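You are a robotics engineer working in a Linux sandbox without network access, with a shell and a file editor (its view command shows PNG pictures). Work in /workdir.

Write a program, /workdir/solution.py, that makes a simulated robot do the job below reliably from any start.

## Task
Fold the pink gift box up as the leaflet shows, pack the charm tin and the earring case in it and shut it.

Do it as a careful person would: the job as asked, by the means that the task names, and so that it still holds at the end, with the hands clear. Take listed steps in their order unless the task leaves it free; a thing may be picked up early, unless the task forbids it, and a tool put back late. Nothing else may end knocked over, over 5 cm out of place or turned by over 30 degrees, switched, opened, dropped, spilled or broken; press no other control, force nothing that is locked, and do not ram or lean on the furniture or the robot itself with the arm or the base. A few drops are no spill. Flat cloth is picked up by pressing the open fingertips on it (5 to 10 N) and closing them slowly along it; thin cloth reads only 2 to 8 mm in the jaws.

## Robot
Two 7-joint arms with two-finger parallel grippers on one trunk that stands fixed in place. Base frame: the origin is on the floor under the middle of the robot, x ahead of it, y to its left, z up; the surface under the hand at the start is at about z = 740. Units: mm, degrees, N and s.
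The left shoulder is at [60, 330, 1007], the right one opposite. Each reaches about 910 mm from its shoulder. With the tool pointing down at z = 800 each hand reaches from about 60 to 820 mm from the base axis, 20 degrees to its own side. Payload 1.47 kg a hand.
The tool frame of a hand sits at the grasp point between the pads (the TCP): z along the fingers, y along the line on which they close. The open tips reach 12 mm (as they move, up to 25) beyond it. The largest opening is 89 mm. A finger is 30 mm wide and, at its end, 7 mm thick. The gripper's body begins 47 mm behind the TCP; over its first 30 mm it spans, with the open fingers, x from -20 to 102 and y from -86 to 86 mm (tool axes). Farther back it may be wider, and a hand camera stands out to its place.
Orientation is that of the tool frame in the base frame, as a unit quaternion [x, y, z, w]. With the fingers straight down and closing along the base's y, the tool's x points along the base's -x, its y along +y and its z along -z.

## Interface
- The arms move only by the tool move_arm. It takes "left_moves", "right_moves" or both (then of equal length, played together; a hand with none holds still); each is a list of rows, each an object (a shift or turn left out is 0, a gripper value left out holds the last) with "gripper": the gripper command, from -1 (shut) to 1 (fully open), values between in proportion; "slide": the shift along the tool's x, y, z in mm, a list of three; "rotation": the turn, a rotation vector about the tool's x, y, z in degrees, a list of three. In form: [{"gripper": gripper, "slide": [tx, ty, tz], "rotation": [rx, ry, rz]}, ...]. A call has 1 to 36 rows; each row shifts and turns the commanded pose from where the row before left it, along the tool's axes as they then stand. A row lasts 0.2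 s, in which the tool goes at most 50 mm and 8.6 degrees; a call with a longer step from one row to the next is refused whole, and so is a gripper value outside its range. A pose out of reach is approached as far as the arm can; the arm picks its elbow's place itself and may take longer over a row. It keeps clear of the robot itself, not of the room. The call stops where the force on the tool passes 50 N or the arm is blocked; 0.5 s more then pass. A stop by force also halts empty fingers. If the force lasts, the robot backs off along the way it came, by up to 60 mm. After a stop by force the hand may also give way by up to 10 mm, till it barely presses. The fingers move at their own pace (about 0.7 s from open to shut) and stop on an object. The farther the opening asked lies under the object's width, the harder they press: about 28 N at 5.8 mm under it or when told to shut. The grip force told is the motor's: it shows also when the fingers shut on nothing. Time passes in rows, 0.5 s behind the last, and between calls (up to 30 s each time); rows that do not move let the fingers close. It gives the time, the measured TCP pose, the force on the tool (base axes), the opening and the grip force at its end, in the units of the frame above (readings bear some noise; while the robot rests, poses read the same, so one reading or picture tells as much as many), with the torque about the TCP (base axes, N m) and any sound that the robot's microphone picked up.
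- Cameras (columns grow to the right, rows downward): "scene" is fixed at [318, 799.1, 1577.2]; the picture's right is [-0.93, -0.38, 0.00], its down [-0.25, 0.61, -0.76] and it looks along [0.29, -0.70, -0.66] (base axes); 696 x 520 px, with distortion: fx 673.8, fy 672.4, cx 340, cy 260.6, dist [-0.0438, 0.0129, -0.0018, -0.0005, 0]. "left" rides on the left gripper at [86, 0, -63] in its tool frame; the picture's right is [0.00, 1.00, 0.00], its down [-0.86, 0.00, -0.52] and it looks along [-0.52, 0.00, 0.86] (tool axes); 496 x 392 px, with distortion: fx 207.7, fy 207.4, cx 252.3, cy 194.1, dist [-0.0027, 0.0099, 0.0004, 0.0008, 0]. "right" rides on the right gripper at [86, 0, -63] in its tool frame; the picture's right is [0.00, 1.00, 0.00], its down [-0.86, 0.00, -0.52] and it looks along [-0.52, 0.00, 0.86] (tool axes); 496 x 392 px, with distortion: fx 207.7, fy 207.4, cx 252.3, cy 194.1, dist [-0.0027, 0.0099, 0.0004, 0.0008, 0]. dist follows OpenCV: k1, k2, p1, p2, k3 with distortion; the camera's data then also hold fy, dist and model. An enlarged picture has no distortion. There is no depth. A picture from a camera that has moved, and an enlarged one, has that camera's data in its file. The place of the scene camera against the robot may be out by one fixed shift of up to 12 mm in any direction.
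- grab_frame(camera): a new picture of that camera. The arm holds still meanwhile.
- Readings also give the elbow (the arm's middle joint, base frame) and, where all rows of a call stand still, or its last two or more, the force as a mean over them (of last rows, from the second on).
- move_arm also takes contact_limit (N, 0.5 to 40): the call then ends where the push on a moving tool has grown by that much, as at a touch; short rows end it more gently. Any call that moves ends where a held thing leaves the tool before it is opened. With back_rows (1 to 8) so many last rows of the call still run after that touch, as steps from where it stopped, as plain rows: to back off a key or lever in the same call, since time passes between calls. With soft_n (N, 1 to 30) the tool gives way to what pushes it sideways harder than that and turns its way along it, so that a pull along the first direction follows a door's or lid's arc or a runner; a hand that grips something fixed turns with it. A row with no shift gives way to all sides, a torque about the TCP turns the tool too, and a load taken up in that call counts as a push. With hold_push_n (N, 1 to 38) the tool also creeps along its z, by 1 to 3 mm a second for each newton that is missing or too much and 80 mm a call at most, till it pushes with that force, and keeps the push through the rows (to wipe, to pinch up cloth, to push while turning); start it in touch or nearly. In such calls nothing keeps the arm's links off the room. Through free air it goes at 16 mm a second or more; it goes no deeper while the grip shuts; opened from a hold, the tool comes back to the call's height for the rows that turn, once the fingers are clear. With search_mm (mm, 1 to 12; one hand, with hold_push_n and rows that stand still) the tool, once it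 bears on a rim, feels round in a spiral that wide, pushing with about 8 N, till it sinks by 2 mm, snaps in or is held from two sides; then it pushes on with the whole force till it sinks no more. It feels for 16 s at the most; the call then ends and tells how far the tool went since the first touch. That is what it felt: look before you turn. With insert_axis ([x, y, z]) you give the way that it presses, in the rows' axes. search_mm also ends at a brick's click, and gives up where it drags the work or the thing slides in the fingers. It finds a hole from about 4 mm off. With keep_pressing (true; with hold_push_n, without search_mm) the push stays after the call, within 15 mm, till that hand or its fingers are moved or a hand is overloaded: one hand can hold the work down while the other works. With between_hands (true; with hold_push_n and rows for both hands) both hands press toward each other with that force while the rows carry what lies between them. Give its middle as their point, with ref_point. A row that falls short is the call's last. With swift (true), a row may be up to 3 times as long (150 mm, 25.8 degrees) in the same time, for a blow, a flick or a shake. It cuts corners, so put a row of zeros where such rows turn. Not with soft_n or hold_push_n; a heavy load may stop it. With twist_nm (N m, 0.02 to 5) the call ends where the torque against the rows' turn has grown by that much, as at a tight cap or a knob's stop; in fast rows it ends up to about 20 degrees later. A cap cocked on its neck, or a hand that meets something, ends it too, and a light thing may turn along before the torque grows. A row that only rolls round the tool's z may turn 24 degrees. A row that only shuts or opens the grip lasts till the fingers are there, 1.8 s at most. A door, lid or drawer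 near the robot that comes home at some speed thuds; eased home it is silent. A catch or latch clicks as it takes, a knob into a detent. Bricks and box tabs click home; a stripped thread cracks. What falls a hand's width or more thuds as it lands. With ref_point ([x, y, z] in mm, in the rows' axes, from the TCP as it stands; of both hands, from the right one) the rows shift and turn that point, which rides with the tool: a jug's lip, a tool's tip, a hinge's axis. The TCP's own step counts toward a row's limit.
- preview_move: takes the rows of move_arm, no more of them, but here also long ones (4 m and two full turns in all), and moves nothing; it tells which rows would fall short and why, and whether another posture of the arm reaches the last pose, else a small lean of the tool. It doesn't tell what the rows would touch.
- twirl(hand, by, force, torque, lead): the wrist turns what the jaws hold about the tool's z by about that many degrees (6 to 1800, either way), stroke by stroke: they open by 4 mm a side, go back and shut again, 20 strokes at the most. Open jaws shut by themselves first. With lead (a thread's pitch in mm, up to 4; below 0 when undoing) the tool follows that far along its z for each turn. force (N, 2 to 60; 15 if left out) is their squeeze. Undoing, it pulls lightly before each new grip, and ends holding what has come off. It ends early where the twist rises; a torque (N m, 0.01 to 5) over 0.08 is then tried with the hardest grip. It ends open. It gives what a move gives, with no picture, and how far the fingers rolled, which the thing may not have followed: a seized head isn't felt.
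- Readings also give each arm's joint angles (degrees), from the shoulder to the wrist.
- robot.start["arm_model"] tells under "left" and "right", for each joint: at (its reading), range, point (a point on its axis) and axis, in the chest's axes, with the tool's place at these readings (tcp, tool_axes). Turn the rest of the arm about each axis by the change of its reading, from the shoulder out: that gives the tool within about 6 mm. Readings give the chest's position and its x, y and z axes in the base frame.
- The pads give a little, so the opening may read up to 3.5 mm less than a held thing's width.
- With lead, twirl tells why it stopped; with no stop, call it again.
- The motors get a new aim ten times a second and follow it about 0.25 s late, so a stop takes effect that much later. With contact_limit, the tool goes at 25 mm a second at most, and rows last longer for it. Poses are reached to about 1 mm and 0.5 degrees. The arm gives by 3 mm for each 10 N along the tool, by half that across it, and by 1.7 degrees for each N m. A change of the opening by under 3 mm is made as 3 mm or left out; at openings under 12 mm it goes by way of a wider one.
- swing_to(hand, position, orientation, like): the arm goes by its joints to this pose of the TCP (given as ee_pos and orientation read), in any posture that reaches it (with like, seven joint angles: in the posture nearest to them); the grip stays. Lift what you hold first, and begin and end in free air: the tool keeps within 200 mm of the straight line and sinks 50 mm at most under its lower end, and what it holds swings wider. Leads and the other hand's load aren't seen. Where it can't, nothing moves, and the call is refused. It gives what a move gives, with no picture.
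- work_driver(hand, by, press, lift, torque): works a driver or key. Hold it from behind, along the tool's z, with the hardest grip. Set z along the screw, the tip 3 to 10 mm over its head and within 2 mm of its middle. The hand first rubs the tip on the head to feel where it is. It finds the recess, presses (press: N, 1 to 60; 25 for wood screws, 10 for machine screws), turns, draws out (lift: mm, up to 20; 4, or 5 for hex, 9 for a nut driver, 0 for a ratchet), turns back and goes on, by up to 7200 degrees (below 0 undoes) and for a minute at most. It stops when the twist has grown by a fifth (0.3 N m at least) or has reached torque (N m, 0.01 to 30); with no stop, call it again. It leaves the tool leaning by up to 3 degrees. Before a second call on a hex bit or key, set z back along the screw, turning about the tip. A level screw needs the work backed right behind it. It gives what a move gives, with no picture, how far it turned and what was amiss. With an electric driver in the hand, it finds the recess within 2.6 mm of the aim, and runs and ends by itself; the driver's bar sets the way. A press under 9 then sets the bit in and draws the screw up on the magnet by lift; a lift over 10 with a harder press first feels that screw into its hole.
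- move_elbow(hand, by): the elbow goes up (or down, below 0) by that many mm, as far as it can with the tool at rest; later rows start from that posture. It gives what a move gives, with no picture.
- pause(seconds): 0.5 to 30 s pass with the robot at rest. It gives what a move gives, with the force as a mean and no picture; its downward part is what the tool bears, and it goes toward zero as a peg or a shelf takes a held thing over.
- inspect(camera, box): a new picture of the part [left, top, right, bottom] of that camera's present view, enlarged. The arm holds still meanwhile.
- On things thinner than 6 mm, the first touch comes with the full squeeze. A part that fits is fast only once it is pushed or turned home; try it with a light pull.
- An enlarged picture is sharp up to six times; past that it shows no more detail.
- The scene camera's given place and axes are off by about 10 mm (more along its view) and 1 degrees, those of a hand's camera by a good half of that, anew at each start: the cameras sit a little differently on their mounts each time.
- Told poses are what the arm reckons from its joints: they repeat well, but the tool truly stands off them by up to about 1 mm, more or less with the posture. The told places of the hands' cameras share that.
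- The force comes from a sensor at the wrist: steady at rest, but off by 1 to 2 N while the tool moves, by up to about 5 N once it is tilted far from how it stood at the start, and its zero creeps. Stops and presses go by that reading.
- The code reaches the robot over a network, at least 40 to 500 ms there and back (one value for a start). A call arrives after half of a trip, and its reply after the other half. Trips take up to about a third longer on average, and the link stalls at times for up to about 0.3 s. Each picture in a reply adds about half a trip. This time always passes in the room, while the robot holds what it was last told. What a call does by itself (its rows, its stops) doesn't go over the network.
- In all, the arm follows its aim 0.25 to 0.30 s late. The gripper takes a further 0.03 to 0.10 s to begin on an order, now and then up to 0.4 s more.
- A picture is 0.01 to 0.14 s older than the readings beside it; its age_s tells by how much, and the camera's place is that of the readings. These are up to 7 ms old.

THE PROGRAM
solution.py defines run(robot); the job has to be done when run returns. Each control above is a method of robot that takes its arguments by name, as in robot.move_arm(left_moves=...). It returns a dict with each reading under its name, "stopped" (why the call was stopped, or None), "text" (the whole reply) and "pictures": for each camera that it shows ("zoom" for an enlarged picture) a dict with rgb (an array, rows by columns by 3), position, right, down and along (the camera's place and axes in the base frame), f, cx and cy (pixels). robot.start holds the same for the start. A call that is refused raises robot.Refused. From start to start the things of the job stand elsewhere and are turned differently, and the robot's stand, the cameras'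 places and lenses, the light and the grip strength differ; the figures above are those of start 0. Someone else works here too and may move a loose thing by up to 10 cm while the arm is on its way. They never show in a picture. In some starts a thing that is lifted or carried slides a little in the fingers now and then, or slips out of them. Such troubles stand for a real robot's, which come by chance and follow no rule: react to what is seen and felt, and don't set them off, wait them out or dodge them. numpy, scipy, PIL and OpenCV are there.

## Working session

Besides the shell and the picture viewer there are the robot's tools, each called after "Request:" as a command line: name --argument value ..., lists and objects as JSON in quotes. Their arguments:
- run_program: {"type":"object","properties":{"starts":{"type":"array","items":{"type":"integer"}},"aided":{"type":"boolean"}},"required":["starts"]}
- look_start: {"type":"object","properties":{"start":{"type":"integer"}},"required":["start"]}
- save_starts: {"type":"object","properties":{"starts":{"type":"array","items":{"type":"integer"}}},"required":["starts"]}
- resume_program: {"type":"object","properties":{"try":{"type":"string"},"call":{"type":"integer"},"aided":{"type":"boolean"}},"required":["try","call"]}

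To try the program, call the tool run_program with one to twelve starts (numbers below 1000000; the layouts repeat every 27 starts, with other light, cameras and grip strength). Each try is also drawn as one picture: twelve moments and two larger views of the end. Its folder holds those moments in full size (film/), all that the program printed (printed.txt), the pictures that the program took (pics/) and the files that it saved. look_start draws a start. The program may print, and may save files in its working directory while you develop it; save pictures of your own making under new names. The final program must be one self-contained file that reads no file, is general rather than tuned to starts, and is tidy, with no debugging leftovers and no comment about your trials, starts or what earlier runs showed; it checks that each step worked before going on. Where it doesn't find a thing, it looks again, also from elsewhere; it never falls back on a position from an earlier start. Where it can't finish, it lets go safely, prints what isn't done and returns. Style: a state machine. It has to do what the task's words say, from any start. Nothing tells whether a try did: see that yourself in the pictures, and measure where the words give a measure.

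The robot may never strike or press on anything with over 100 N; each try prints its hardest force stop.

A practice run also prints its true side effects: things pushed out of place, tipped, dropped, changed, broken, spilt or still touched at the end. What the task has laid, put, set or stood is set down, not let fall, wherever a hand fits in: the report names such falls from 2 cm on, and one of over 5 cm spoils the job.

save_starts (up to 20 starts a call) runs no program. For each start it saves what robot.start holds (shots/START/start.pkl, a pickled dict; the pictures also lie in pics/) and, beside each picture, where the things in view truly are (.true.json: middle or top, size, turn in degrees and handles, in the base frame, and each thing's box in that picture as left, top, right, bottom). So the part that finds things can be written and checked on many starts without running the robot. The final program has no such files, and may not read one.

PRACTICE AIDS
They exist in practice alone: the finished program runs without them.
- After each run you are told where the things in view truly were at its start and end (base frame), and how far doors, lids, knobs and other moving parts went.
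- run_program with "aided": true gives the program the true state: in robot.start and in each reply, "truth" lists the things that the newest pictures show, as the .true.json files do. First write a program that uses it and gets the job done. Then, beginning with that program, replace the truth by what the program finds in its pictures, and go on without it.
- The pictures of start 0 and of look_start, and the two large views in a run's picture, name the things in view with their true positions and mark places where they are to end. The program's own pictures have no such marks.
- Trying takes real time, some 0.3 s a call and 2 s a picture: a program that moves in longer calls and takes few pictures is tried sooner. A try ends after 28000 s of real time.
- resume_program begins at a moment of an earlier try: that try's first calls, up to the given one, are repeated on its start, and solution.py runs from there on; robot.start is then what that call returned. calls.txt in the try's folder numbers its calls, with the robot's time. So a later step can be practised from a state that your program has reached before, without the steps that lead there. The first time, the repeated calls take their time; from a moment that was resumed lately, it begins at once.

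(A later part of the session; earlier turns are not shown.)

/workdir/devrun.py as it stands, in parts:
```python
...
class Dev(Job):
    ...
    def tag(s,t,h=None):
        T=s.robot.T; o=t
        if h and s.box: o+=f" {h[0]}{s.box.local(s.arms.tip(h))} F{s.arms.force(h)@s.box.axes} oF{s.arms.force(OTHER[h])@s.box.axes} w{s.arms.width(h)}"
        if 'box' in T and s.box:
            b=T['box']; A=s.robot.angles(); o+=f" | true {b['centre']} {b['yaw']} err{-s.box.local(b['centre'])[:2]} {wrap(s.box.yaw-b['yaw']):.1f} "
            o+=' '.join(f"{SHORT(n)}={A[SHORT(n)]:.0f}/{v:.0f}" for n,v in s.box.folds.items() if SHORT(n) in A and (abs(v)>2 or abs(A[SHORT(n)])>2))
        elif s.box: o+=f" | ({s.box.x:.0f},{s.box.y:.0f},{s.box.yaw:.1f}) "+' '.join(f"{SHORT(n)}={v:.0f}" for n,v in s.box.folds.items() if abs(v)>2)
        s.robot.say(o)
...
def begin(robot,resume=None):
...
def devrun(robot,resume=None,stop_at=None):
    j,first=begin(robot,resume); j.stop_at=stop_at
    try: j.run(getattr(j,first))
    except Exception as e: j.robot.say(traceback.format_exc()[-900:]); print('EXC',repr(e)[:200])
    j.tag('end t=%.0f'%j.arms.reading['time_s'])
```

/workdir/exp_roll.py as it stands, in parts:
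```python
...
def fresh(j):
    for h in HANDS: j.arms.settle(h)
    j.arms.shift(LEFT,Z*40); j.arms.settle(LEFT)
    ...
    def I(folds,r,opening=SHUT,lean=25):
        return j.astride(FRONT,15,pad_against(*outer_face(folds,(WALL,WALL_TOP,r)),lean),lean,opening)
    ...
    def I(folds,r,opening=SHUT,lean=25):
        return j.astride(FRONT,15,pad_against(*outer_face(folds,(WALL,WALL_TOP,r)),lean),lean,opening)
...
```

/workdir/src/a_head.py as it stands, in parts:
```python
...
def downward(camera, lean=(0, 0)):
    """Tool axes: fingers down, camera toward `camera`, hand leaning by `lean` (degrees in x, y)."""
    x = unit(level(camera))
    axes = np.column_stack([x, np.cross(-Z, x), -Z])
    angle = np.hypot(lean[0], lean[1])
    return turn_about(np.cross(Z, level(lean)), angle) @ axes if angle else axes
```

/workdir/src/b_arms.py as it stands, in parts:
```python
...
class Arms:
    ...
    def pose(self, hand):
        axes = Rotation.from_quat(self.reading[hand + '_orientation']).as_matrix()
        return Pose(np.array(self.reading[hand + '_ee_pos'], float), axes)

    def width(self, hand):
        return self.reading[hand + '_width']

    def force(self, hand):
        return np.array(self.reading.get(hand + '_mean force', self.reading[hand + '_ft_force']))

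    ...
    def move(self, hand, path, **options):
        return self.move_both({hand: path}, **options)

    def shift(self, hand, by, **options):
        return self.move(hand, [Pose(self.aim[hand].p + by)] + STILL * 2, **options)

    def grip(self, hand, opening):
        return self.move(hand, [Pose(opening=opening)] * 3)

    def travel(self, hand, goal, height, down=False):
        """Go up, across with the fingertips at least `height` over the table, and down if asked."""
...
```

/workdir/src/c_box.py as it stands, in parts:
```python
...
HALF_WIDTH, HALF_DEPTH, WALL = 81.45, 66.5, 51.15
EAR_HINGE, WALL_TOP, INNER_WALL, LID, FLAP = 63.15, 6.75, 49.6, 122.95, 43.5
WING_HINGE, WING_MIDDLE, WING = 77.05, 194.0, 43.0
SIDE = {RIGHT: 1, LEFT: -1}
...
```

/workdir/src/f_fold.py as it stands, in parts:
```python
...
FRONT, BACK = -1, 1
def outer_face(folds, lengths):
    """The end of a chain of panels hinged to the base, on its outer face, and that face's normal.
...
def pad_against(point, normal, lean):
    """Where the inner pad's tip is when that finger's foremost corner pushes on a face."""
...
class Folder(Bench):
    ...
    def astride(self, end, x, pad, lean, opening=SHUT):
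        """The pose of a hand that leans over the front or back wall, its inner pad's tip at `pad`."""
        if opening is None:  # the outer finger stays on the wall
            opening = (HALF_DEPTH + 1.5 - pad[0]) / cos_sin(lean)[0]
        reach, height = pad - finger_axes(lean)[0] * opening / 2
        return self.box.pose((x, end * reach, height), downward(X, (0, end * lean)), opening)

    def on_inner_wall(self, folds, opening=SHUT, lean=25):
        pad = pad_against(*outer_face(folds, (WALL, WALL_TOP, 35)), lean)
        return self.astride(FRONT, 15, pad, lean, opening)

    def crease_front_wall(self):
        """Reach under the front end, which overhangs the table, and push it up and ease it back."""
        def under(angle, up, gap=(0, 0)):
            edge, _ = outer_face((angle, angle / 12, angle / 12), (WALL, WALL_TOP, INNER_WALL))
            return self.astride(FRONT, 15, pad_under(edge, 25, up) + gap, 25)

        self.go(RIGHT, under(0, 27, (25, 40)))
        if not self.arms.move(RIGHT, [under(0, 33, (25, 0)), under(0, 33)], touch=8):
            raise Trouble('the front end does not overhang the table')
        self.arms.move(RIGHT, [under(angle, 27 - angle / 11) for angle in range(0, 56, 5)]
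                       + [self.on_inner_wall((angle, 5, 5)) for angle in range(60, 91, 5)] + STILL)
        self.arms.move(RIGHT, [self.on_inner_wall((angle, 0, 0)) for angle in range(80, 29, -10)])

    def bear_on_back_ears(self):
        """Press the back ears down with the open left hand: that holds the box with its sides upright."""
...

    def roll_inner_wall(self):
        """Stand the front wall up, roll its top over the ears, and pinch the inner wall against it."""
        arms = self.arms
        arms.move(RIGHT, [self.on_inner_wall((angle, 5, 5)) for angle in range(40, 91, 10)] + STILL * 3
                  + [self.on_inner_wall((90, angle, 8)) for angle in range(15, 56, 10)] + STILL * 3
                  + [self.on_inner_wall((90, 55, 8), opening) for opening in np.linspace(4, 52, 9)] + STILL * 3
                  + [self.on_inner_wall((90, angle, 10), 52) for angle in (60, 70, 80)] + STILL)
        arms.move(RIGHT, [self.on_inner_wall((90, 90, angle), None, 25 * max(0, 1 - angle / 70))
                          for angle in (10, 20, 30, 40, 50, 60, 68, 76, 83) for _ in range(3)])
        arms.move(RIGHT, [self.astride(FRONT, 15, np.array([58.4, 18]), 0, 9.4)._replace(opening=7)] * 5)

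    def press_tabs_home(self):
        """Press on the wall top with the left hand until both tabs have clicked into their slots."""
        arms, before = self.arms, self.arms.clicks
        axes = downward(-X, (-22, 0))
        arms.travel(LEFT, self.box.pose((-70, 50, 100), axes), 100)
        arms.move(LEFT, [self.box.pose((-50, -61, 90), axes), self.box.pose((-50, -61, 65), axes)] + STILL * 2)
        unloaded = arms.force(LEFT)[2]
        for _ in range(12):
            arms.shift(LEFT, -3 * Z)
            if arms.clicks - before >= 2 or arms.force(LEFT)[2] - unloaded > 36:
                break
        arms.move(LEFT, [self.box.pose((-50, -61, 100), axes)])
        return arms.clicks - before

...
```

Request:
resume_program --try "runs/046_start21" --call 115 --aided true

```text
start 21: the program ran to its end; ended at 336 s after 22 calls; force stops 0; side effects: set box front is still touched; set box inner is still touched; picture: runs/050_start21/film.png
truly, at the start (base frame, mm): pink gift box middle [529.0, 27.0, 741.0], turned -97.0 degrees; charm tin middle [531.0, 275.0, 748.0], turned 51.0 degrees; pink gift box inside top [531.0, 27.0, 743.0], turned -97.0 degrees; earring case middle [484.0, -339.0, 748.0], turned -147.0 degrees; pink gift box left front ear middle [451.0, 144.0, 741.0], turned to -0.0 degrees (shut 90.0, open 0.0); pink gift box right front ear middle [424.0, -68.0, 741.0], turned to -0.0 degrees (shut 90.0, open 0.0); pink gift box left side middle [543.0, 133.0, 741.0], turned to -0.0 degrees (shut 90.0, open 0.0); pink gift box wall top middle [409.0, 42.0, 741.0], turned to -0.0 degrees (shut 90.0, open 0.0); pink gift box right side middle [516.0, -80.0, 741.0], turned to -0.0 degrees (shut 90.0, open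 0.0); pink gift box front wall middle [438.0, 38.0, 741.0], turned to -0.0 degrees (shut 90.0, open 0.0); pink gift box inner wall middle [381.0, 45.0, 741.0], turned to -0.0 degrees (shut 90.0, open 0.0); pink gift box right back ear middle [607.0, -91.0, 741.0], turned to 0.0 degrees (shut 90.0, open 0.0); pink gift box left back ear middle [634.0, 121.0, 741.0], turned to 0.0 degrees (shut 90.0, open 0.0); pink gift box back wall middle [621.0, 15.0, 741.0], turned to -0.0 degrees (shut 90.0, open 0.0); pink gift box right lid wing middle [698.0, -91.0, 741.0], turned to 0.0 degrees (shut 90.0, open 0.0); pink gift box left lid wing middle [722.0, 99.0, 741.0], turned to 0.0 degrees (shut 90.0, open 0.0)
truly, at the end (base frame, mm): pink gift box middle [441.0, 1.0, 742.0], turned -91.0 degrees; charm tin middle [551.0, 379.0, 748.0], turned 51.0 degrees; pink gift box inside top [443.0, 1.0, 743.0], turned -91.0 degrees; pink gift box right front ear middle [377.0, -50.0, 767.0], turned to 89.6 degrees (shut 90.0, open 0.0); pink gift box inner wall middle [381.0, 2.0, 769.0], turned to 100.9 degrees (shut 90.0, open 0.0); pink gift box front wall middle [374.0, 2.0, 768.0], turned to 89.7 degrees (shut 90.0, open 0.0); pink gift box wall top middle [378.0, 2.0, 793.0], turned to 79.4 degrees (shut 90.0, open 0.0); pink gift box right side middle [439.0, -80.0, 767.0], turned to 91.1 degrees (shut 90.0, open 0.0); pink gift box left front ear middle [379.0, 54.0, 767.0], turned to 89.6 degrees (shut 90.0, open 0.0); pink gift box left side middle [443.0, 82.0, 767.0], turned to 90.8 degrees (shut 90.0, open 0.0); pink gift box right back ear middle [503.0, -53.0, 766.0], turned to 90.8 degrees (shut 90.0, open 0.0); pink gift box left back ear middle [506.0,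 52.0, 767.0], turned to 89.9 degrees (shut 90.0, open 0.0); pink gift box back wall middle [533.0, -1.0, 742.0], turned to 0.1 degrees (shut 90.0, open 0.0); pink gift box lid middle [620.0, -3.0, 742.0], turned to 0.0 degrees (shut 90.0, open 0.0); pink gift box right lid wing middle [621.0, -99.0, 742.0], turned to 0.0 degrees (shut 90.0, open 0.0); pink gift box left lid wing middle [625.0, 93.0, 742.0], turned to 0.0 degrees (shut 90.0, open 0.0)
truly, parts that move: pink gift box left front ear turns from 90 (shut) to 0 (open) degrees: -0 at the start, -0 to 90 on the way, 89.6 at the end; pink gift box right front ear turns from 90 (shut) to 0 (open) degrees: -0 at the start, -0 to 90 on the way, 89.6 at the end; pink gift box left side turns from 90 (shut) to 0 (open) degrees: -0 at the start, -0 to 92 on the way, 90.8 at the end; pink gift box wall top turns from 90 (shut) to 0 (open) degrees: -0 at the start, -0 to 79.4 on the way, 79.4 at the end; pink gift box right side turns from 90 (shut) to 0 (open) degrees: -0 at the start, -0 to 92 on the way, 91.1 at the end; pink gift box front wall turns from 90 (shut) to 0 (open) degrees: -0 at the start, -0 to 90.5 on the way, 89.7 at the end; pink gift box inner wall turns from 90 (shut) to 0 (open) degrees: -0 at the start, -0 to 110.9 on the way, 100.9 at the end; pink gift box right back ear turns from 90 (shut) to 0 (open) degrees: 0 at the start, 0 to 91.1 on the way, 90.8 at the end
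log 007
2
```

```bash
cd /workdir; ./lg 7 60 400| sed 's#/[0-9]*##g'
```

```text
110 clamp l[ 0.8 65.1 36.2] F[ 0.1  0.1 10.2] oF[ 0.4  0.3 -0.4] w78.0 |  -91.0 err[-0.8 -0.3] -0.4 FW=39 RS=92 RFE=88 RBE=89 LS=92 LFE=88 LBE=88
111 fw r[ 15.  -69.2  90.7] F[ 0.4 -1.  -0.3] oF[0.2 0.2 8.8] w0.0 |  -91.0 err[-0.8 -0.3] -0.4 FW=89 WT=5 IW=4 RS=92 RFE=90 RBE=90 LS=92 LFE=90 LBE=89
112 wt55 r[ 14.9 -38.7  72. ] F[ 0.4 -1.   3.4] oF[ 0.1 -0.2  8.5] w0.0 |  -91.0 err[-0.8 -0.3] -0.4 FW=90 WT=46 IW=13 RS=92 RFE=90 RBE=90 LS=92 LFE=90 LBE=90
113 open r[ 45.  -80.1  84.2] F[ 0.3 -0.8  0.1] oF[0.1 0.  8.2] w58.0 |  -91.0 err[-0.8 -0.3] -0.4 FW=86 WT=27 IW=3 RS=92 RFE=90 RBE=90 LS=92 LFE=90 LBE=90
114 flat r[ 44.1 -42.   44.2] F[ 0.8 -1.3  2.7] oF[ 0.1 -0.2  8.1] w58.8 |  -91.0 err[-0.8 -0.3] -0.4 FW=90 WT=68 IW=21 RS=92 RFE=90 RBE=90 LS=92 LFE=90 LBE=90
115 iw50 r[ 43.9 -43.6  26.9] F[ 0.6 -0.7  3.8] oF[ 0.  -0.1  8.1] w48.4 |  -91.0 err[-0.8 -0.3] -0.4 FW=90 WT=71 IW=49 RS=92 RFE=90 RBE=91 LS=92 LFE=90 LBE=90
116 iw65 r[ 43.9 -46.3  20. ] F[0.3 0.4 3.3] oF[ 0.  -0.1  8.1] w42.1 |  -91.0 err[-0.8 -0.3] -0.4 FW=90 WT=72 IW=61 RS=92 RFE=90 RBE=91 LS=92 LFE=90 LBE=90
117 iw80 r[ 43.9 -51.5  14.5] F[ 0.8 -0.4  2.7] oF[ 0.  -0.2  8.1] w31.7 |  -91.0 err[-0.8 -0.3] -0.4 FW=89 WT=73 IW=76 RS=92 RFE=90 RBE=91 LS=92 LFE=90 LBE=90
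119 iw92 r[ 43.9 -56.1  12. ] F[ 0.4 -0.9  2.2] oF[-0.  -0.2  8. ] w22.9 |  -91.0 err[-0.8 -0.3] -0.4 FW=88 WT=76 IW=86 RS=92 RFE=90 RBE=91 LS=92 LFE=90 LBE=91
120 iw102 r[ 43.9 -59.6  11.1] F[-1.1  2.4 -0.6] oF[ 0.1 -0.3  8.1] w16.9 |  -91.0 err[-0.8 -0.3] -0.4 FW=89 WT=76 IW=94 RS=92 RFE=90 RBE=91 LS=92 LFE=90 LBE=90
121 pinch r[ 44.7 -63.   11.7] F[-0.4  0.4 -0.1] oF[ 0.2 -0.3  7.6] w9.6 |  -91.0 err[-0.8 -0.3] -0.4 FW=90 WT=70 IW=110 RS=92 RFE=90 RBE=91 LS=92 LFE=90 LBE=90
128    !! heard: click, click
129 press_tabs_home l[-49.3 -61.8 100.1] F[ 0.4 -0.4  0.2] oF[ 0.1  0.1 -0.3] w0.0 |  -91.0 err[-0.8 -0.3] -0.4 FW=90 WT=79 IW=101 RS=91 RFE=90 RBE=91 LS=91 LFE=90 LBE=90
129 r r[ 44.6 -62.9  11.9] F[ 0.1  0.1 -0.3] oF[ 0.4 -0.4  0.2] w9.6 |  -91.0 err[-0.8 -0.3] -0.4 FW=90 WT=79 IW=101 RS=91 RFE=90 RBE=91 LS=91 LFE=90 LBE=90
```

```bash
cd /workdir; python3 - <<'E'
p='src/f_fold.py'; s=open(p).read()
a=s.index("    def on_inner_wall"); b=s.index("    def crease_front_wall")
s=s[:a]+'''    def on_inner_wall(self, folds, reach, opening=SHUT, lean=25, x=15):
        """The pose with the inner finger on the inner wall, `reach` from its hinge."""
        pad = pad_against(*outer_face(folds, (WALL, WALL_TOP, reach)), lean)
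        return self.astride(FRONT, x, pad, lean, opening)

'''+s[b:]
s=s.replace("self.on_inner_wall((angle, 5, 5)) for angle in range(60, 91, 5)","self.on_inner_wall((angle, 5, 5), 35) for angle in range(60, 91, 5)")
s=s.replace("self.on_inner_wall((angle, 0, 0)) for angle in range(80, 29, -10)","self.on_inner_wall((angle, 0, 0), 35) for angle in range(80, 29, -10)")
a=s.index("    def roll_inner_wall"); b=s.index("    def press_tabs_home")
s=s[:a]+'''    def roll_inner_wall(self):
        """Stand the front wall up, roll its top over the ears, and pinch the inner wall against it.

        The finger first slides toward the hinge, so that its friction holds the box down. It then
        works at the inner wall's very end, where the tabs don't dig into the base."""
        arms, on_wall = self.arms, self.on_inner_wall
        arms.move(RIGHT, [on_wall((wall, 4, 4), min(46, 60 - wall / 5)) for wall in (35, 45, 55, 65, 75, 83, 90)] + STILL
                  + [on_wall((90, top, 8), 41 - top / 4.6) for top in (8, 18, 30, 40, 52)] + STILL
                  + [on_wall((90, 35, 6), 30), on_wall((90, 20, 3), 31)]
                  + [on_wall((90, 20, 3), 31 + 15 * part, 4 + 54 * part, x=15 + 30 * part) for part in np.linspace(0, 1, 6)]
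                  + STILL * 2)
        steps = (35, 6, 47), (48, 8, 46), (58, 10, 45), (65, 14, 45), (70, 20, 45)
        arms.move(RIGHT, [on_wall((90, top, inner), reach, 58, x=TAB) for top, inner, reach in steps] + STILL * 2)
        steps = (35, 45, 20), (50, 45, 16), (65, 45, 12), (80, 45, 8), (92, 44, 5), (102, 43, 3)
        arms.move(RIGHT, [on_wall((90, 70, inner), reach, None, lean, TAB) for inner, reach, lean in steps for _ in range(4)])
        arms.move(RIGHT, [self.astride(FRONT, TAB, np.array([58.4, 13]), 0, 9.4)._replace(opening=7)] * 5)

'''+s[b:]
open(p,'w').write(s)
p='src/c_box.py'; s=open(p).read()
s=s.replace("WING_HINGE, WING_MIDDLE, WING = 77.05, 194.0, 43.0","WING_HINGE, WING_MIDDLE, TAB = 77.05, 194.0, 45.0")
open(p,'w').write(s)
E
grep -n "WING\b" src/*.py
cat > solution.py <<'E'
exec(open('/workdir/devrun.py').read())
def run(robot): devrun(robot,resume='001_107')
E
```

```text
(no output)
```

Request:
resume_program --try "runs/044_start21" --call 107 --aided true

```text
start 21: the program ran to its end; ended at 348 s after 32 calls; force stops 0; side effects: none; picture: runs/051_start21/film.png
truly, at the start (base frame, mm): pink gift box middle [529.0, 27.0, 741.0], turned -97.0 degrees; charm tin middle [531.0, 275.0, 748.0], turned 51.0 degrees; pink gift box inside top [531.0, 27.0, 743.0], turned -97.0 degrees; earring case middle [484.0, -339.0, 748.0], turned -147.0 degrees; pink gift box left front ear middle [451.0, 144.0, 741.0], turned to -0.0 degrees (shut 90.0, open 0.0); pink gift box right front ear middle [424.0, -68.0, 741.0], turned to -0.0 degrees (shut 90.0, open 0.0); pink gift box left side middle [543.0, 133.0, 741.0], turned to -0.0 degrees (shut 90.0, open 0.0); pink gift box wall top middle [409.0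, 42.0, 741.0], turned to -0.0 degrees (shut 90.0, open 0.0); pink gift box right side middle [516.0, -80.0, 741.0], turned to -0.0 degrees (shut 90.0, open 0.0); pink gift box front wall middle [438.0, 38.0, 741.0], turned to -0.0 degrees (shut 90.0, open 0.0); pink gift box inner wall middle [381.0, 45.0, 741.0], turned to -0.0 degrees (shut 90.0, open 0.0); pink gift box right back ear middle [607.0, -91.0, 741.0], turned to 0.0 degrees (shut 90.0, open 0.0); pink gift box left back ear middle [634.0, 121.0, 741.0], turned to 0.0 degrees (shut 90.0, open 0.0); pink gift box back wall middle [621.0, 15.0, 741.0], turned to -0.0 degrees (shut 90.0, open 0.0); pink gift box right lid wing middle [698.0, -91.0, 741.0], turned to 0.0 degrees (shut 90.0, open 0.0); pink gift box left lid wing middle [722.0, 99.0, 741.0], turned to 0.0 degrees (shut 90.0, open 0.0)
truly, at the end (base frame, mm): pink gift box middle [438.0, 2.0, 742.0], turned -91.0 degrees; charm tin middle [551.0, 379.0, 748.0], turned 51.0 degrees; pink gift box inside top [440.0, 2.0, 743.0], turned -91.0 degrees; earring case middle [484.0, -339.0, 748.0], turned -147.0 degrees; pink gift box right side middle [436.0, -80.0, 767.0], turned to 88.5 degrees (shut 90.0, open 0.0); pink gift box left side middle [440.0, 84.0, 767.0], turned to 88.5 degrees (shut 90.0, open 0.0); pink gift box right back ear middle [500.0, -53.0, 768.0], turned to 90.7 degrees (shut 90.0, open 0.0); pink gift box left back ear middle [504.0, 54.0, 768.0], turned to 87.7 degrees (shut 90.0, open 0.0); pink gift box left front ear middle [376.0, 56.0, 768.0], turned to 89.6 degrees (shut 90.0, open 0.0); pink gift box right front ear middle [374.0, -49.0, 768.0], turned to 89.6 degrees (shut 90.0, open 0.0); pink gift box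 wall top middle [375.0, 4.0, 793.0], turned to 76.2 degrees (shut 90.0, open 0.0); pink gift box inner wall middle [379.0, 3.0, 769.0], turned to 102.8 degrees (shut 90.0, open 0.0); pink gift box front wall middle [372.0, 4.0, 767.0], turned to 89.6 degrees (shut 90.0, open 0.0); pink gift box back wall middle [531.0, 0.0, 742.0], turned to -0.0 degrees (shut 90.0, open 0.0); pink gift box right lid wing middle [618.0, -98.0, 742.0], turned to 0.0 degrees (shut 90.0, open 0.0); pink gift box left lid wing middle [623.0, 94.0, 742.0], turned to 0.0 degrees (shut 90.0, open 0.0)
truly, parts that move: pink gift box left front ear turns from 90 (shut) to 0 (open) degrees: -0 at the start, -0 to 91.2 on the way, 89.6 at the end; pink gift box right front ear turns from 90 (shut) to 0 (open) degrees: -0 at the start, -0 to 91.2 on the way, 89.6 at the end; pink gift box left side turns from 90 (shut) to 0 (open) degrees: -0 at the start, -0 to 92 on the way, 88.5 at the end; pink gift box wall top turns from 90 (shut) to 0 (open) degrees: -0 at the start, -0 to 97.1 on the way, 76.2 at the end; pink gift box right side turns from 90 (shut) to 0 (open) degrees: -0 at the start, -0 to 92 on the way, 88.5 at the end; pink gift box front wall turns from 90 (shut) to 0 (open) degrees: -0 at the start, -0 to 90.2 on the way, 89.6 at the end; pink gift box inner wall turns from 90 (shut) to 0 (open) degrees: -0 at the start, -0 to 106 on the way, 102.8 at the end; pink gift box right back ear turns from 90 (shut) to 0 (open) degrees: 0 at the start, 0 to 92.6 on the way, 90.7 at the end
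log 008
EXC Trouble('the tabs are not in their slots')
```

```bash
cd /workdir; ./lg 8 70 300 | sed -E 's/ (RS|LS|RFE|LFE)=[0-9]*\/[0-9]*//g'
```

```text
110 press r[126.4  28.5 186.7] F[ 0.6 -0.1 -0.2] oF[-0.5 -3.8 19.5] w0.0 |  -91.0 err[-0.8 -0.3] -0.4 RBE=91/90 LBE=90/90
111 look 0.88 |  -91.0 err[-0.5 -0.1] -0.4 RBE=91/90 LBE=90/90
115 crease_front_wall r[  17.7 -158.1   29.6] F[ 0.3 -0.3 -0.5] oF[ 0.3 -2.4 18.9] w0.0 |  -91.0 err[-0.5 -1.1] -0.4 FW=42/0 RBE=91/90 LBE=90/90
117 bear_on_back_ears l[ 1.  64.9 34.9] F[0.1 0.1 9.9] oF[ 0.3  0.1 -0.2] w78.5 |  -91.0 err[-0.5 -0.1] -0.4 FW=38/0 RBE=91/90 LBE=90/90
121 roll_inner_wall r[ 46.8 -62.3  11. ] F[0.4 3.5 2.7] oF[ 0.5 -0.2  6.3] w24.4 |  -92.0 err[0.3 5.9] 0.6 FW=89/0 WT=97/0 IW=63/0 RBE=89/90 LBE=86/90
134 press_tabs_home l[-48.9 -62.1  99.2] F[ 0.4 -0.5 -0.2] oF[-0.4 -1.5  2.9] w0.0 |  -91.0 err[0.4 2.9] -0.4 FW=90/0 WT=74/0 IW=106/0 RBE=91/90 LBE=88/90
139 look 0.89 |  -91.0 err[-0.7  0.3] -0.3 FW=90/87 WT=76/82 IW=103/100 RBE=91/90 LBE=88/90
139 roll_front_wall TROUBLE the tabs are not in their slots |  -91.0 err[-0.7  0.3] -0.3 FW=90/87 WT=76/82 IW=103/100 RBE=91/90 LBE=88/90
139 Traceback (most recent call last):
  File "<string>", line 91, in devrun
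  File "/workdir/src/h_job.py", line 239, in run
    state = state()
  File "<string>", line 35, in f
  File "/workdir/src/h_job.py", line 173, in roll_front_wall
    raise Trouble('the tabs are not in their slots')
<run_path>.Trouble: the tabs are not in their slots

139 end t=347 |  -91.0 err[-0.7  0.3] -0.3 FW=90/87 WT=76/82 IW=103/100 RBE=91/90 LBE=88/90
```

```bash
cd /workdir; cat >> exp_roll.py <<'E'
def roll5(j,force97=True):
    a=j.arms; I=j.on_inner_wall
    def go(t,p,still=0):
        a.move(RIGHT,p+STILL*still); j.tag(t,RIGHT)
    go('open',[I((w,4,4),min(46,60-w/5)) for w in (35,45,55,65,75,83,90)]+STILL+[I((90,t,8),41-t/4.6) for t in (8,18,30,40,52)+((65,80,92) if force97 else ())]+STILL
       +[I((90,60,6),25)]*force97+[I((90,35,6),30),I((90,20,3),31)]+[I((90,20,3),31+15*p,4+54*p,x=15+30*p) for p in np.linspace(0,1,6)],2)
    go('flat',[I((90,x,c),r,58,x=TAB) for x,c,r in ((35,6,47),(48,8,46),(58,10,45),(65,14,45),(70,20,45))],2)
    go('iw80',[I((90,70,c),r,None,l,TAB) for c,r,l in ((35,45,18),(50,45,12),(65,45,4),(80,45,-2)) for _ in range(4)])
    go('iw102',[I((90,70,c),r,None,l,TAB) for c,r,l in ((92,45,0),(102,44.5,3)) for _ in range(4)])
    go('pinch',[j.astride(FRONT, TAB, np.array([58.4, 11]), 3, 9.4)._replace(opening=3)] * 5)
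    go('level',[j.astride(FRONT, TAB, np.array([58.4, 11]), 0, 9.4)._replace(opening=3)] * 3)
def presslog(j,release_at=15):
    a=j.arms; axes = downward(-X, (-22, 0))
    a.travel(LEFT, j.box.pose((-70, 50, 100), axes), 100)
    a.move(LEFT, [j.box.pose((-50, -61, 90), axes), j.box.pose((-50, -61, 63), axes)] + STILL * 2); j.tag('over',LEFT)
    z0=a.force(LEFT)[2]; rel=False
    for _ in range(14):
        a.shift(LEFT,-3*Z); j.tag('p',LEFT); f=a.force(LEFT)[2]-z0
        if f>release_at and not rel: a.grip(RIGHT,25); rel=True; j.tag('released',LEFT)
        if a.clicks>=2 or f>42: break
    a.shift(LEFT,50*Z); j.tag('up',LEFT)
E
cat > solution.py <<'E'
exec(open('/workdir/devrun.py').read()); exec(open('/workdir/exp_roll.py').read())
def run(robot):
    j,_=begin(robot,'001_107'); fresh(j)
    j.bear_on_back_ears(); roll5(j); presslog(j)
E
```

```text
(no output)
```

Request:
resume_program --try "runs/046_start21" --call 115 --aided true

```text
start 21: the program crashed; ended at 344 s after 24 calls; force stops 1, the hardest at 52 N; side effects: set box front is still touched; set box inner is still touched; set box roll is still touched; picture: runs/052_start21/film.png
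truly, at the start (base frame, mm): pink gift box middle [529.0, 27.0, 741.0], turned -97.0 degrees; charm tin middle [531.0, 275.0, 748.0], turned 51.0 degrees; pink gift box inside top [531.0, 27.0, 743.0], turned -97.0 degrees; earring case middle [484.0, -339.0, 748.0], turned -147.0 degrees; pink gift box left front ear middle [451.0, 144.0, 741.0], turned to -0.0 degrees (shut 90.0, open 0.0); pink gift box right front ear middle [424.0, -68.0, 741.0], turned to -0.0 degrees (shut 90.0, open 0.0); pink gift box left side middle [543.0, 133.0, 741.0], turned to -0.0 degrees (shut 90.0, open 0.0); pink gift box wall top middle [409.0, 42.0, 741.0], turned to -0.0 degrees (shut 90.0, open 0.0); pink gift box right side middle [516.0, -80.0, 741.0], turned to -0.0 degrees (shut 90.0, open 0.0); pink gift box front wall middle [438.0, 38.0, 741.0], turned to -0.0 degrees (shut 90.0, open 0.0); pink gift box inner wall middle [381.0, 45.0, 741.0], turned to -0.0 degrees (shut 90.0, open 0.0); pink gift box right back ear middle [607.0, -91.0, 741.0], turned to 0.0 degrees (shut 90.0, open 0.0); pink gift box left back ear middle [634.0, 121.0, 741.0], turned to 0.0 degrees (shut 90.0, open 0.0); pink gift box back wall middle [621.0, 15.0, 741.0], turned to -0.0 degrees (shut 90.0, open 0.0); pink gift box right lid wing middle [698.0, -91.0, 741.0], turned to 0.0 degrees (shut 90.0, open 0.0); pink gift box left lid wing middle [722.0, 99.0, 741.0], turned to 0.0 degrees (shut 90.0, open 0.0)
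truly, at the end (base frame, mm): pink gift box middle [434.0, 5.0, 741.0], turned -88.0 degrees; charm tin middle [551.0, 379.0, 748.0], turned 51.0 degrees; pink gift box inside top [436.0, 5.0, 743.0], turned -88.0 degrees; pink gift box right front ear middle [373.0, -50.0, 767.0], turned to 89.5 degrees (shut 90.0, open 0.0); pink gift box inner wall middle [383.0, 3.0, 768.0], turned to 63.3 degrees (shut 90.0, open 0.0); pink gift box left front ear middle [369.0, 55.0, 767.0], turned to 89.5 degrees (shut 90.0, open 0.0); pink gift box wall top middle [370.0, 2.0, 792.0], turned to 96.1 degrees (shut 90.0, open 0.0); pink gift box front wall middle [367.0, 2.0, 767.0], turned to 88.8 degrees (shut 90.0, open 0.0); pink gift box left side middle [431.0, 86.0, 767.0], turned to 90.0 degrees (shut 90.0, open 0.0); pink gift box right side middle [437.0, -77.0, 767.0], turned to 90.0 degrees (shut 90.0, open 0.0); pink gift box left back ear middle [496.0, 60.0, 767.0], turned to 89.8 degrees (shut 90.0, open 0.0); pink gift box right back ear middle [499.0, -46.0, 767.0], turned to 90.7 degrees (shut 90.0, open 0.0); pink gift box back wall middle [526.0, 8.0, 741.0], turned to 0.0 degrees (shut 90.0, open 0.0); pink gift box left lid wing middle [613.0, 107.0, 741.0], turned to 0.0 degrees (shut 90.0, open 0.0); pink gift box lid middle [613.0, 11.0, 741.0], turned to -0.0 degrees (shut 90.0, open 0.0); pink gift box right lid wing middle [620.0, -84.0, 741.0], turned to 0.0 degrees (shut 90.0, open 0.0)
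truly, parts that move: pink gift box left front ear turns from 90 (shut) to 0 (open) degrees: -0 at the start, -0 to 90 on the way, 89.5 at the end; pink gift box right front ear turns from 90 (shut) to 0 (open) degrees: -0 at the start, -0 to 90 on the way, 89.5 at the end; pink gift box left side turns from 90 (shut) to 0 (open) degrees: -0 at the start, -0 to 92 on the way, 90 at the end; pink gift box wall top turns from 90 (shut) to 0 (open) degrees: -0 at the start, -0 to 98.1 on the way, 96.1 at the end; pink gift box right side turns from 90 (shut) to 0 (open) degrees: -0 at the start, -0 to 92 on the way, 90 at the end; pink gift box front wall turns from 90 (shut) to 0 (open) degrees: -0 at the start, -0 to 90 on the way, 88.8 at the end; pink gift box inner wall turns from 90 (shut) to 0 (open) degrees: -0 at the start, -0 to 67.6 on the way, 63.3 at the end; pink gift box right back ear turns from 90 (shut) to 0 (open) degrees: 0 at the start, 0 to 92.4 on the way, 90.7 at the end
log 009
Traceback (most recent call last):
  File "solution.py", line 4, in run
    j.bear_on_back_ears(); roll5(j); presslog(j)
                                     ~~~~~~~~^^^
  File "<string>", line 83, in presslog
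  File "/workdir/src/b_arms.py", line 134, in shift
    return self.move(hand, [Pose(self.aim[hand].p + by)] + STILL * 2, **options)
           ~~~~~~~~~^^^^^^^^^^^^^^^^^^^^^^^^^^^^^^^^^^^^^^^^^^^^^^^^^^^^^^^^^^^^
  File "/workdir/src/b_arms.py", line 131, in move
    return self.move_both({hand: path}, **options)
           ~~~~~~~~~~~~~~^^^^^^^^^^^^^^^^^^^^^^^^^
  File "/workdir/src/b_arms.py", line 127, in move_both
    raise Trouble('the arm was stopped: ' + stop)
<run_path>.Trouble: the arm was stopped: stopped in row 2 (left hand): the force on the tool passed its limit at 52 N (the readings are from after the stop); the commanded pose is now the measured one
```

```bash
cd /workdir; ./lg 9 70 400 | sed -E 's/ (RBE|LBE|RFE|LFE)=[0-9]*\/[0-9]*//g; s#/[0-9]*##g'
```

```text
110 bear_on_back_ears l[ 0.5 64.5 35.7] F[0.1 0.1 9.8] oF[ 0.4  0.  -0.4] w77.5 |  -91.0 err[-0.8 -0.3] -0.4 FW=39 RS=92 LS=92
111 open r[ 44.6 -80.4  83.5] F[ 0.5 -0.7 -0.2] oF[ 0.2 -0.1  7.7] w58.0 |  -91.0 err[-0.8 -0.3] -0.4 FW=74 WT=47 IW=5 RS=92 LS=92
112 flat r[ 44.3 -42.2  43.7] F[ 0.5 -1.6  2.6] oF[ 0.3 -0.1  7.4] w58.5 |  -91.0 err[-0.8 -0.3] -0.4 FW=90 WT=72 IW=18 RS=92 LS=92
113 iw80 r[ 44.1 -52.9  17.5] F[ 0.9 -2.1  4.9] oF[0.4 0.  7.4] w30.7 |  -91.0 err[-0.8 -0.3] -0.4 FW=90 WT=98 IW=51 RS=92 LS=92
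114 iw102 r[ 43.8 -56.3  13.8] F[-0.2  5.   7.2] oF[ 0.4 -0.1  7.3] w22.9 |  -91.0 err[-0.8 -0.3] -0.4 FW=89 WT=95 IW=65 RS=92 LS=92
115 pinch r[ 43.4 -58.1  13.7] F[-0.2  5.   6.9] oF[ 0.7 -0.5  7.2] w22.9 |  -92.0 err[-0.8  0.7] 0.6 FW=89 WT=94 IW=66 RS=92 LS=92
116 level r[ 43.9 -58.2  14.3] F[-0.5  4.5  8. ] oF[ 0.7 -0.2  7. ] w22.4 |  -92.0 err[-0.8  0.7] 0.6 FW=89 WT=94 IW=66 RS=92 LS=92
118 over l[-49.8 -62.2  63.9] F[ 0.5 -0.2 -0.3] oF[0.7 0.8 9.4] w0.0 |  -92.0 err[-0.8  2.7] 0.6 FW=89 WT=94 IW=67 RS=90 LS=90
119 p l[-49.5 -61.9  60.7] F[ 0.5 -0.5 -0. ] oF[0.7 0.8 9.5] w0.0 |  -92.0 err[-0.8  2.7] 0.6 FW=89 WT=94 IW=67 RS=90 LS=90
120 p l[-49.6 -61.2  58.5] F[ 0.4 -0.2  2.4] oF[0.7 0.9 9.4] w0.0 |  -92.0 err[-0.8  2.7] 0.6 FW=89 WT=94 IW=68 RS=90 LS=90
121 p l[-49.2 -60.   57.5] F[ 0.3 -0.5  7. ] oF[0.6 1.  9.2] w0.0 |  -92.0 err[-0.8  2.7] 0.6 FW=89 WT=94 IW=68 RS=90 LS=90
122 p l[-49.1 -59.9  57. ] F[ 0.1 -2.2 11.9] oF[0.6 1.2 9.1] w0.0 |  -92.0 err[-0.8  2.7] 0.6 FW=89 WT=94 IW=68 RS=90 LS=90
123 p l[-49.2 -59.9  56.6] F[-1.2 -5.  19.6] oF[0.5 1.5 8.8] w0.0 |  -92.0 err[-0.8  2.7] 0.6 FW=89 WT=93 IW=68 RS=90 LS=90
124 released l[-49.2 -59.8  56.6] F[-1.2 -5.  19.6] oF[ 0.1  0.2 -0.3] w0.0 |  -92.0 err[-0.8  2.7] 0.6 FW=89 WT=93 IW=68 RS=90 LS=90
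125 p l[-49.1 -59.7  56.3] F[-2.9 -6.5 27. ] oF[ 0.2  0.  -0.4] w0.0 |  -92.0 err[-0.8  2.7] 0.6 FW=89 WT=94 IW=68 RS=90 LS=90
126 p l[-50.1 -59.5  47. ] F[-1.3 -0.5 10.7] oF[ 0.6 -0.8  0.7] w0.0 |  -88.0 err[3.1 6.8] -3.4 FW=89 WT=96 IW=62 RS=90 LS=90
127 p l[-50.2 -59.5  46.9] F[-2.9 -3.1 17.9] oF[ 0.3 -0.3  1. ] w0.0 |  -88.0 err[3.1 6.8] -3.4 FW=89 WT=97 IW=62 RS=90 LS=90
128 p l[-50.  -59.2  46.7] F[-4.5 -6.  25.9] oF[0.4 0.2 0.4] w0.0 |  -88.0 err[3.1 6.8] -3.4 FW=89 WT=97 IW=62 RS=90 LS=90
129 p l[-50.3 -59.3  46.6] F[-6.4 -7.4 33.4] oF[0.5 0.5 0. ] w0.0 |  -88.0 err[3.1 6.8] -3.4 FW=89 WT=97 IW=62 RS=90 LS=90
130 p l[-50.3 -59.2  46.5] F[ -8.1 -10.3  41.5] oF[ 0.7  0.9 -0.3] w0.0 |  -88.0 err[3.1 6.8] -3.4 FW=89 WT=97 IW=62 RS=90 LS=90
131    stop stopped in row 2 (left hand): the force on the tool passed its limit at 52 N (the readings are from after the stop); the commanded pose is now the measured one
```

```bash
cd /workdir; cat >> exp_roll.py <<'E'
def roll6(j,force97=True):
    a=j.arms; I=j.on_inner_wall
    def go(t,p,still=0):
        a.move(RIGHT,p+STILL*still); j.tag(t+' g%.0f'%a.reading['right_gripper_force'],RIGHT)
    go('open',[I((w,4,4),min(46,60-w/5)) for w in (35,45,55,65,75,83,90)]+STILL+[I((90,t,8),41-t/4.6) for t in (8,18,30,40,52)+((65,80,92) if force97 else ())]+STILL
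       +[I((90,60,6),25)]*force97+[I((90,35,6),30),I((90,20,3),31)]+[I((90,20,3),31+15*p,4+54*p,x=15+30*p) for p in np.linspace(0,1,6)],2)
    go('flat',[I((90,x,c),r,58,x=TAB) for x,c,r in ((35,6,47),(48,8,46),(58,10,45),(65,14,45),(70,20,45))],2)
    go('iw',[I((90,80,c),r,None,l,TAB) for c,r,l in ((25,45,18),(40,45,12),(55,45.5,5),(66,46.5,0),(74,48.5,0)) for _ in range(4)],2)
    P=lambda z,l,w=20,c=SHUT,dy=0: j.astride(FRONT,TAB,np.array([68-w-dy,z]),l,w)._replace(opening=c)
    go('shut',[P(8,0,26),P(8,0,20),P(8,0,15),P(8,0,10)],6)
    for t,p in (('up',P(11,0,18)),('lean5',P(12,5,18)),('lean10',P(13,10,18)),('lean-4',P(10,-4,18)),('lean6',P(12,6,18))):
        if a.width(RIGHT)<13: break
        go(t,[p]*2,4)
    go('level',[P(9,0,9.4)],3)
E
cat > solution.py <<'E'
exec(open('/workdir/devrun.py').read()); exec(open('/workdir/exp_roll.py').read())
def run(robot):
    j,_=begin(robot,'001_107'); fresh(j)
    j.bear_on_back_ears(); roll6(j)
    if j.arms.width(RIGHT)<13: presslog(j)
E
```

```text
(no output)
```

Request:
resume_program --try "runs/046_start21" --call 115 --aided true

```text
start 21: the program ran to its end; ended at 337 s after 19 calls; force stops 0; side effects: none; picture: runs/053_start21/film.png
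truly, at the start (base frame, mm): pink gift box middle [529.0, 27.0, 741.0], turned -97.0 degrees; charm tin middle [531.0, 275.0, 748.0], turned 51.0 degrees; pink gift box inside top [531.0, 27.0, 743.0], turned -97.0 degrees; earring case middle [484.0, -339.0, 748.0], turned -147.0 degrees; pink gift box left front ear middle [451.0, 144.0, 741.0], turned to -0.0 degrees (shut 90.0, open 0.0); pink gift box right front ear middle [424.0, -68.0, 741.0], turned to -0.0 degrees (shut 90.0, open 0.0); pink gift box left side middle [543.0, 133.0, 741.0], turned to -0.0 degrees (shut 90.0, open 0.0); pink gift box wall top middle [409.0, 42.0, 741.0], turned to -0.0 degrees (shut 90.0, open 0.0); pink gift box right side middle [516.0, -80.0, 741.0], turned to -0.0 degrees (shut 90.0, open 0.0); pink gift box front wall middle [438.0, 38.0, 741.0], turned to -0.0 degrees (shut 90.0, open 0.0); pink gift box inner wall middle [381.0, 45.0, 741.0], turned to -0.0 degrees (shut 90.0, open 0.0); pink gift box right back ear middle [607.0, -91.0, 741.0], turned to 0.0 degrees (shut 90.0, open 0.0); pink gift box left back ear middle [634.0, 121.0, 741.0], turned to 0.0 degrees (shut 90.0, open 0.0); pink gift box back wall middle [621.0, 15.0, 741.0], turned to -0.0 degrees (shut 90.0, open 0.0); pink gift box right lid wing middle [698.0, -91.0, 741.0], turned to 0.0 degrees (shut 90.0, open 0.0); pink gift box left lid wing middle [722.0, 99.0, 741.0], turned to 0.0 degrees (shut 90.0, open 0.0)
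truly, at the end (base frame, mm): pink gift box middle [439.0, 1.0, 742.0], turned -91.0 degrees; charm tin middle [551.0, 379.0, 748.0], turned 51.0 degrees; pink gift box inside top [441.0, 1.0, 743.0], turned -91.0 degrees; pink gift box right front ear middle [374.0, -50.0, 767.0], turned to 89.6 degrees (shut 90.0, open 0.0); pink gift box inner wall middle [379.0, 2.0, 768.0], turned to 94.3 degrees (shut 90.0, open 0.0); pink gift box front wall middle [372.0, 3.0, 767.0], turned to 89.5 degrees (shut 90.0, open 0.0); pink gift box wall top middle [375.0, 2.0, 793.0], turned to 84.9 degrees (shut 90.0, open 0.0); pink gift box right side middle [437.0, -81.0, 767.0], turned to 89.1 degrees (shut 90.0, open 0.0); pink gift box left front ear middle [377.0, 55.0, 768.0], turned to 89.6 degrees (shut 90.0, open 0.0); pink gift box left side middle [441.0, 83.0, 767.0], turned to 89.0 degrees (shut 90.0, open 0.0); pink gift box right back ear middle [500.0, -54.0, 768.0], turned to 90.8 degrees (shut 90.0, open 0.0); pink gift box left back ear middle [503.0, 53.0, 768.0], turned to 89.5 degrees (shut 90.0, open 0.0); pink gift box back wall middle [531.0, -1.0, 742.0], turned to -0.2 degrees (shut 90.0, open 0.0); pink gift box lid middle [618.0, -3.0, 742.0], turned to 0.2 degrees (shut 90.0, open 0.0); pink gift box right lid wing middle [619.0, -99.0, 742.0], turned to 0.0 degrees (shut 90.0, open 0.0); pink gift box left lid wing middle [623.0, 93.0, 742.0], turned to 0.0 degrees (shut 90.0, open 0.0)
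truly, parts that move: pink gift box left front ear turns from 90 (shut) to 0 (open) degrees: -0 at the start, -0 to 90 on the way, 89.6 at the end; pink gift box right front ear turns from 90 (shut) to 0 (open) degrees: -0 at the start, -0 to 90 on the way, 89.6 at the end; pink gift box left side turns from 90 (shut) to 0 (open) degrees: -0 at the start, -0 to 92 on the way, 89 at the end; pink gift box wall top turns from 90 (shut) to 0 (open) degrees: -0 at the start, -0 to 97.9 on the way, 84.9 at the end; pink gift box right side turns from 90 (shut) to 0 (open) degrees: -0 at the start, -0 to 92 on the way, 89.1 at the end; pink gift box front wall turns from 90 (shut) to 0 (open) degrees: -0 at the start, -0 to 90.5 on the way, 89.5 at the end; pink gift box inner wall turns from 90 (shut) to 0 (open) degrees: -0 at the start, -0 to 109 on the way, 94.3 at the end; pink gift box right back ear turns from 90 (shut) to 0 (open) degrees: 0 at the start, 0 to 91.2 on the way, 90.8 at the end
log 010
```

```bash
cd /workdir; ./lg 10 70 400 | sed -E 's/ (RBE|LBE|RFE|LFE)=[0-9]*\/[0-9]*//g; s#/[0-9]*##g'
```

```text
110 bear_on_back_ears l[ 0.6 65.4 36.5] F[-0.2 -0.1 10.4] oF[ 0.4  0.3 -0.4] w78.0 |  -91.0 err[-0.8 -0.3] -0.4 FW=39 RS=92 LS=92
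111 open g0 r[ 45.3 -80.4  83.9] F[ 0.4 -0.6 -0.2] oF[ 0.1 -0.   8.4] w58.0 |  -91.0 err[-0.8 -0.3] -0.4 FW=73 WT=46 IW=6 RS=92 LS=92
112 flat g1 r[ 44.3 -42.1  43.7] F[ 0.6 -1.7  2.5] oF[ 0.1 -0.3  8.2] w58.5 |  -91.0 err[-0.8 -0.3] -0.4 FW=90 WT=71 IW=19 RS=92 LS=92
113    stop stopped in row 19 (right hand): the held thing left the tool; the commanded pose is now the measured one
114 iw g2 r[ 44.1 -52.3  11.8] F[-0.9 -0.7  2. ] oF[-0.2  0.2  4.3] w30.7 |  -91.0 err[-0.8 -0.3] -0.4 FW=90 WT=98 IW=54 RS=91 LS=91
115 shut g18 r[ 44.7 -63.2   9.7] F[ 0.  -0.6  5. ] oF[ 0.4 -0.4  5.5] w9.1 |  -91.0 err[-0.8  0.7] -0.4 FW=90 WT=71 IW=109 RS=91 LS=91
116 level g18 r[ 44.7 -63.2   9.7] F[-0.4 -0.4  2.8] oF[ 0.4 -0.3  5.5] w9.1 |  -91.0 err[-0.8  0.7] -0.4 FW=90 WT=71 IW=109 RS=91 LS=91
118 over l[-48.6 -59.7  67.8] F[ 0.4 -0.1 -0.2] oF[ 0.4 -0.   3.3] w0.0 |  -91.0 err[-1.8 -0.3] -0.4 FW=90 WT=72 IW=108 RS=91 LS=91
119 p l[-48.5 -59.8  64.7] F[ 0.3 -0.5  0.1] oF[ 0.4 -0.1  3.3] w0.0 |  -91.0 err[-1.8 -0.3] -0.4 FW=90 WT=72 IW=108 RS=91 LS=91
120 p l[-48.7 -59.8  62. ] F[ 0.5 -0.4  0.1] oF[0.3 0.  3.3] w0.0 |  -91.0 err[-1.8 -0.3] -0.4 FW=90 WT=72 IW=108 RS=91 LS=91
121 p l[-48.8 -59.3  61. ] F[-0.3 -1.5  4.7] oF[0.3 0.4 3. ] w0.0 |  -91.0 err[-1.8 -0.3] -0.4 FW=90 WT=72 IW=108 RS=91 LS=91
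122 p l[-48.7 -59.   60.7] F[-1.5 -4.4 11.6] oF[0.1 1.4 2.1] w0.0 |  -91.0 err[-1.8 -0.3] -0.4 FW=90 WT=73 IW=107 RS=91 LS=91
123 p l[-47.9 -56.8  58.8] F[-1.1 -2.4 13.9] oF[0.4 1.6 0.9] w0.0 |  -92.0 err[-1.8 -0.3] 0.6 FW=90 WT=78 IW=103 RS=91 LS=91
124 p l[-47.9 -56.3  58.2] F[-0.4 -3.5 18.8] oF[0.6 1.6 0. ] w0.0 |  -92.0 err[-1.8 -0.3] 0.6 FW=90 WT=79 IW=102 RS=91 LS=91
125    !! heard: click, click
125 released l[-47.9 -55.9  57.5] F[-0.3 -1.8 16.9] oF[ 0.5  0.4 -0.5] w0.0 |  -92.0 err[-1.8 -0.3] 0.6 FW=90 WT=85 IW=94 RS=89 LS=89
126 up l[-49.1 -59.5 100. ] F[ 0.4 -0.8  0.4] oF[ 0.4  0.1 -0.5] w0.0 |  -91.0 err[-0.8  1.7] -0.4 FW=90 WT=85 IW=94 RS=89 LS=89
```

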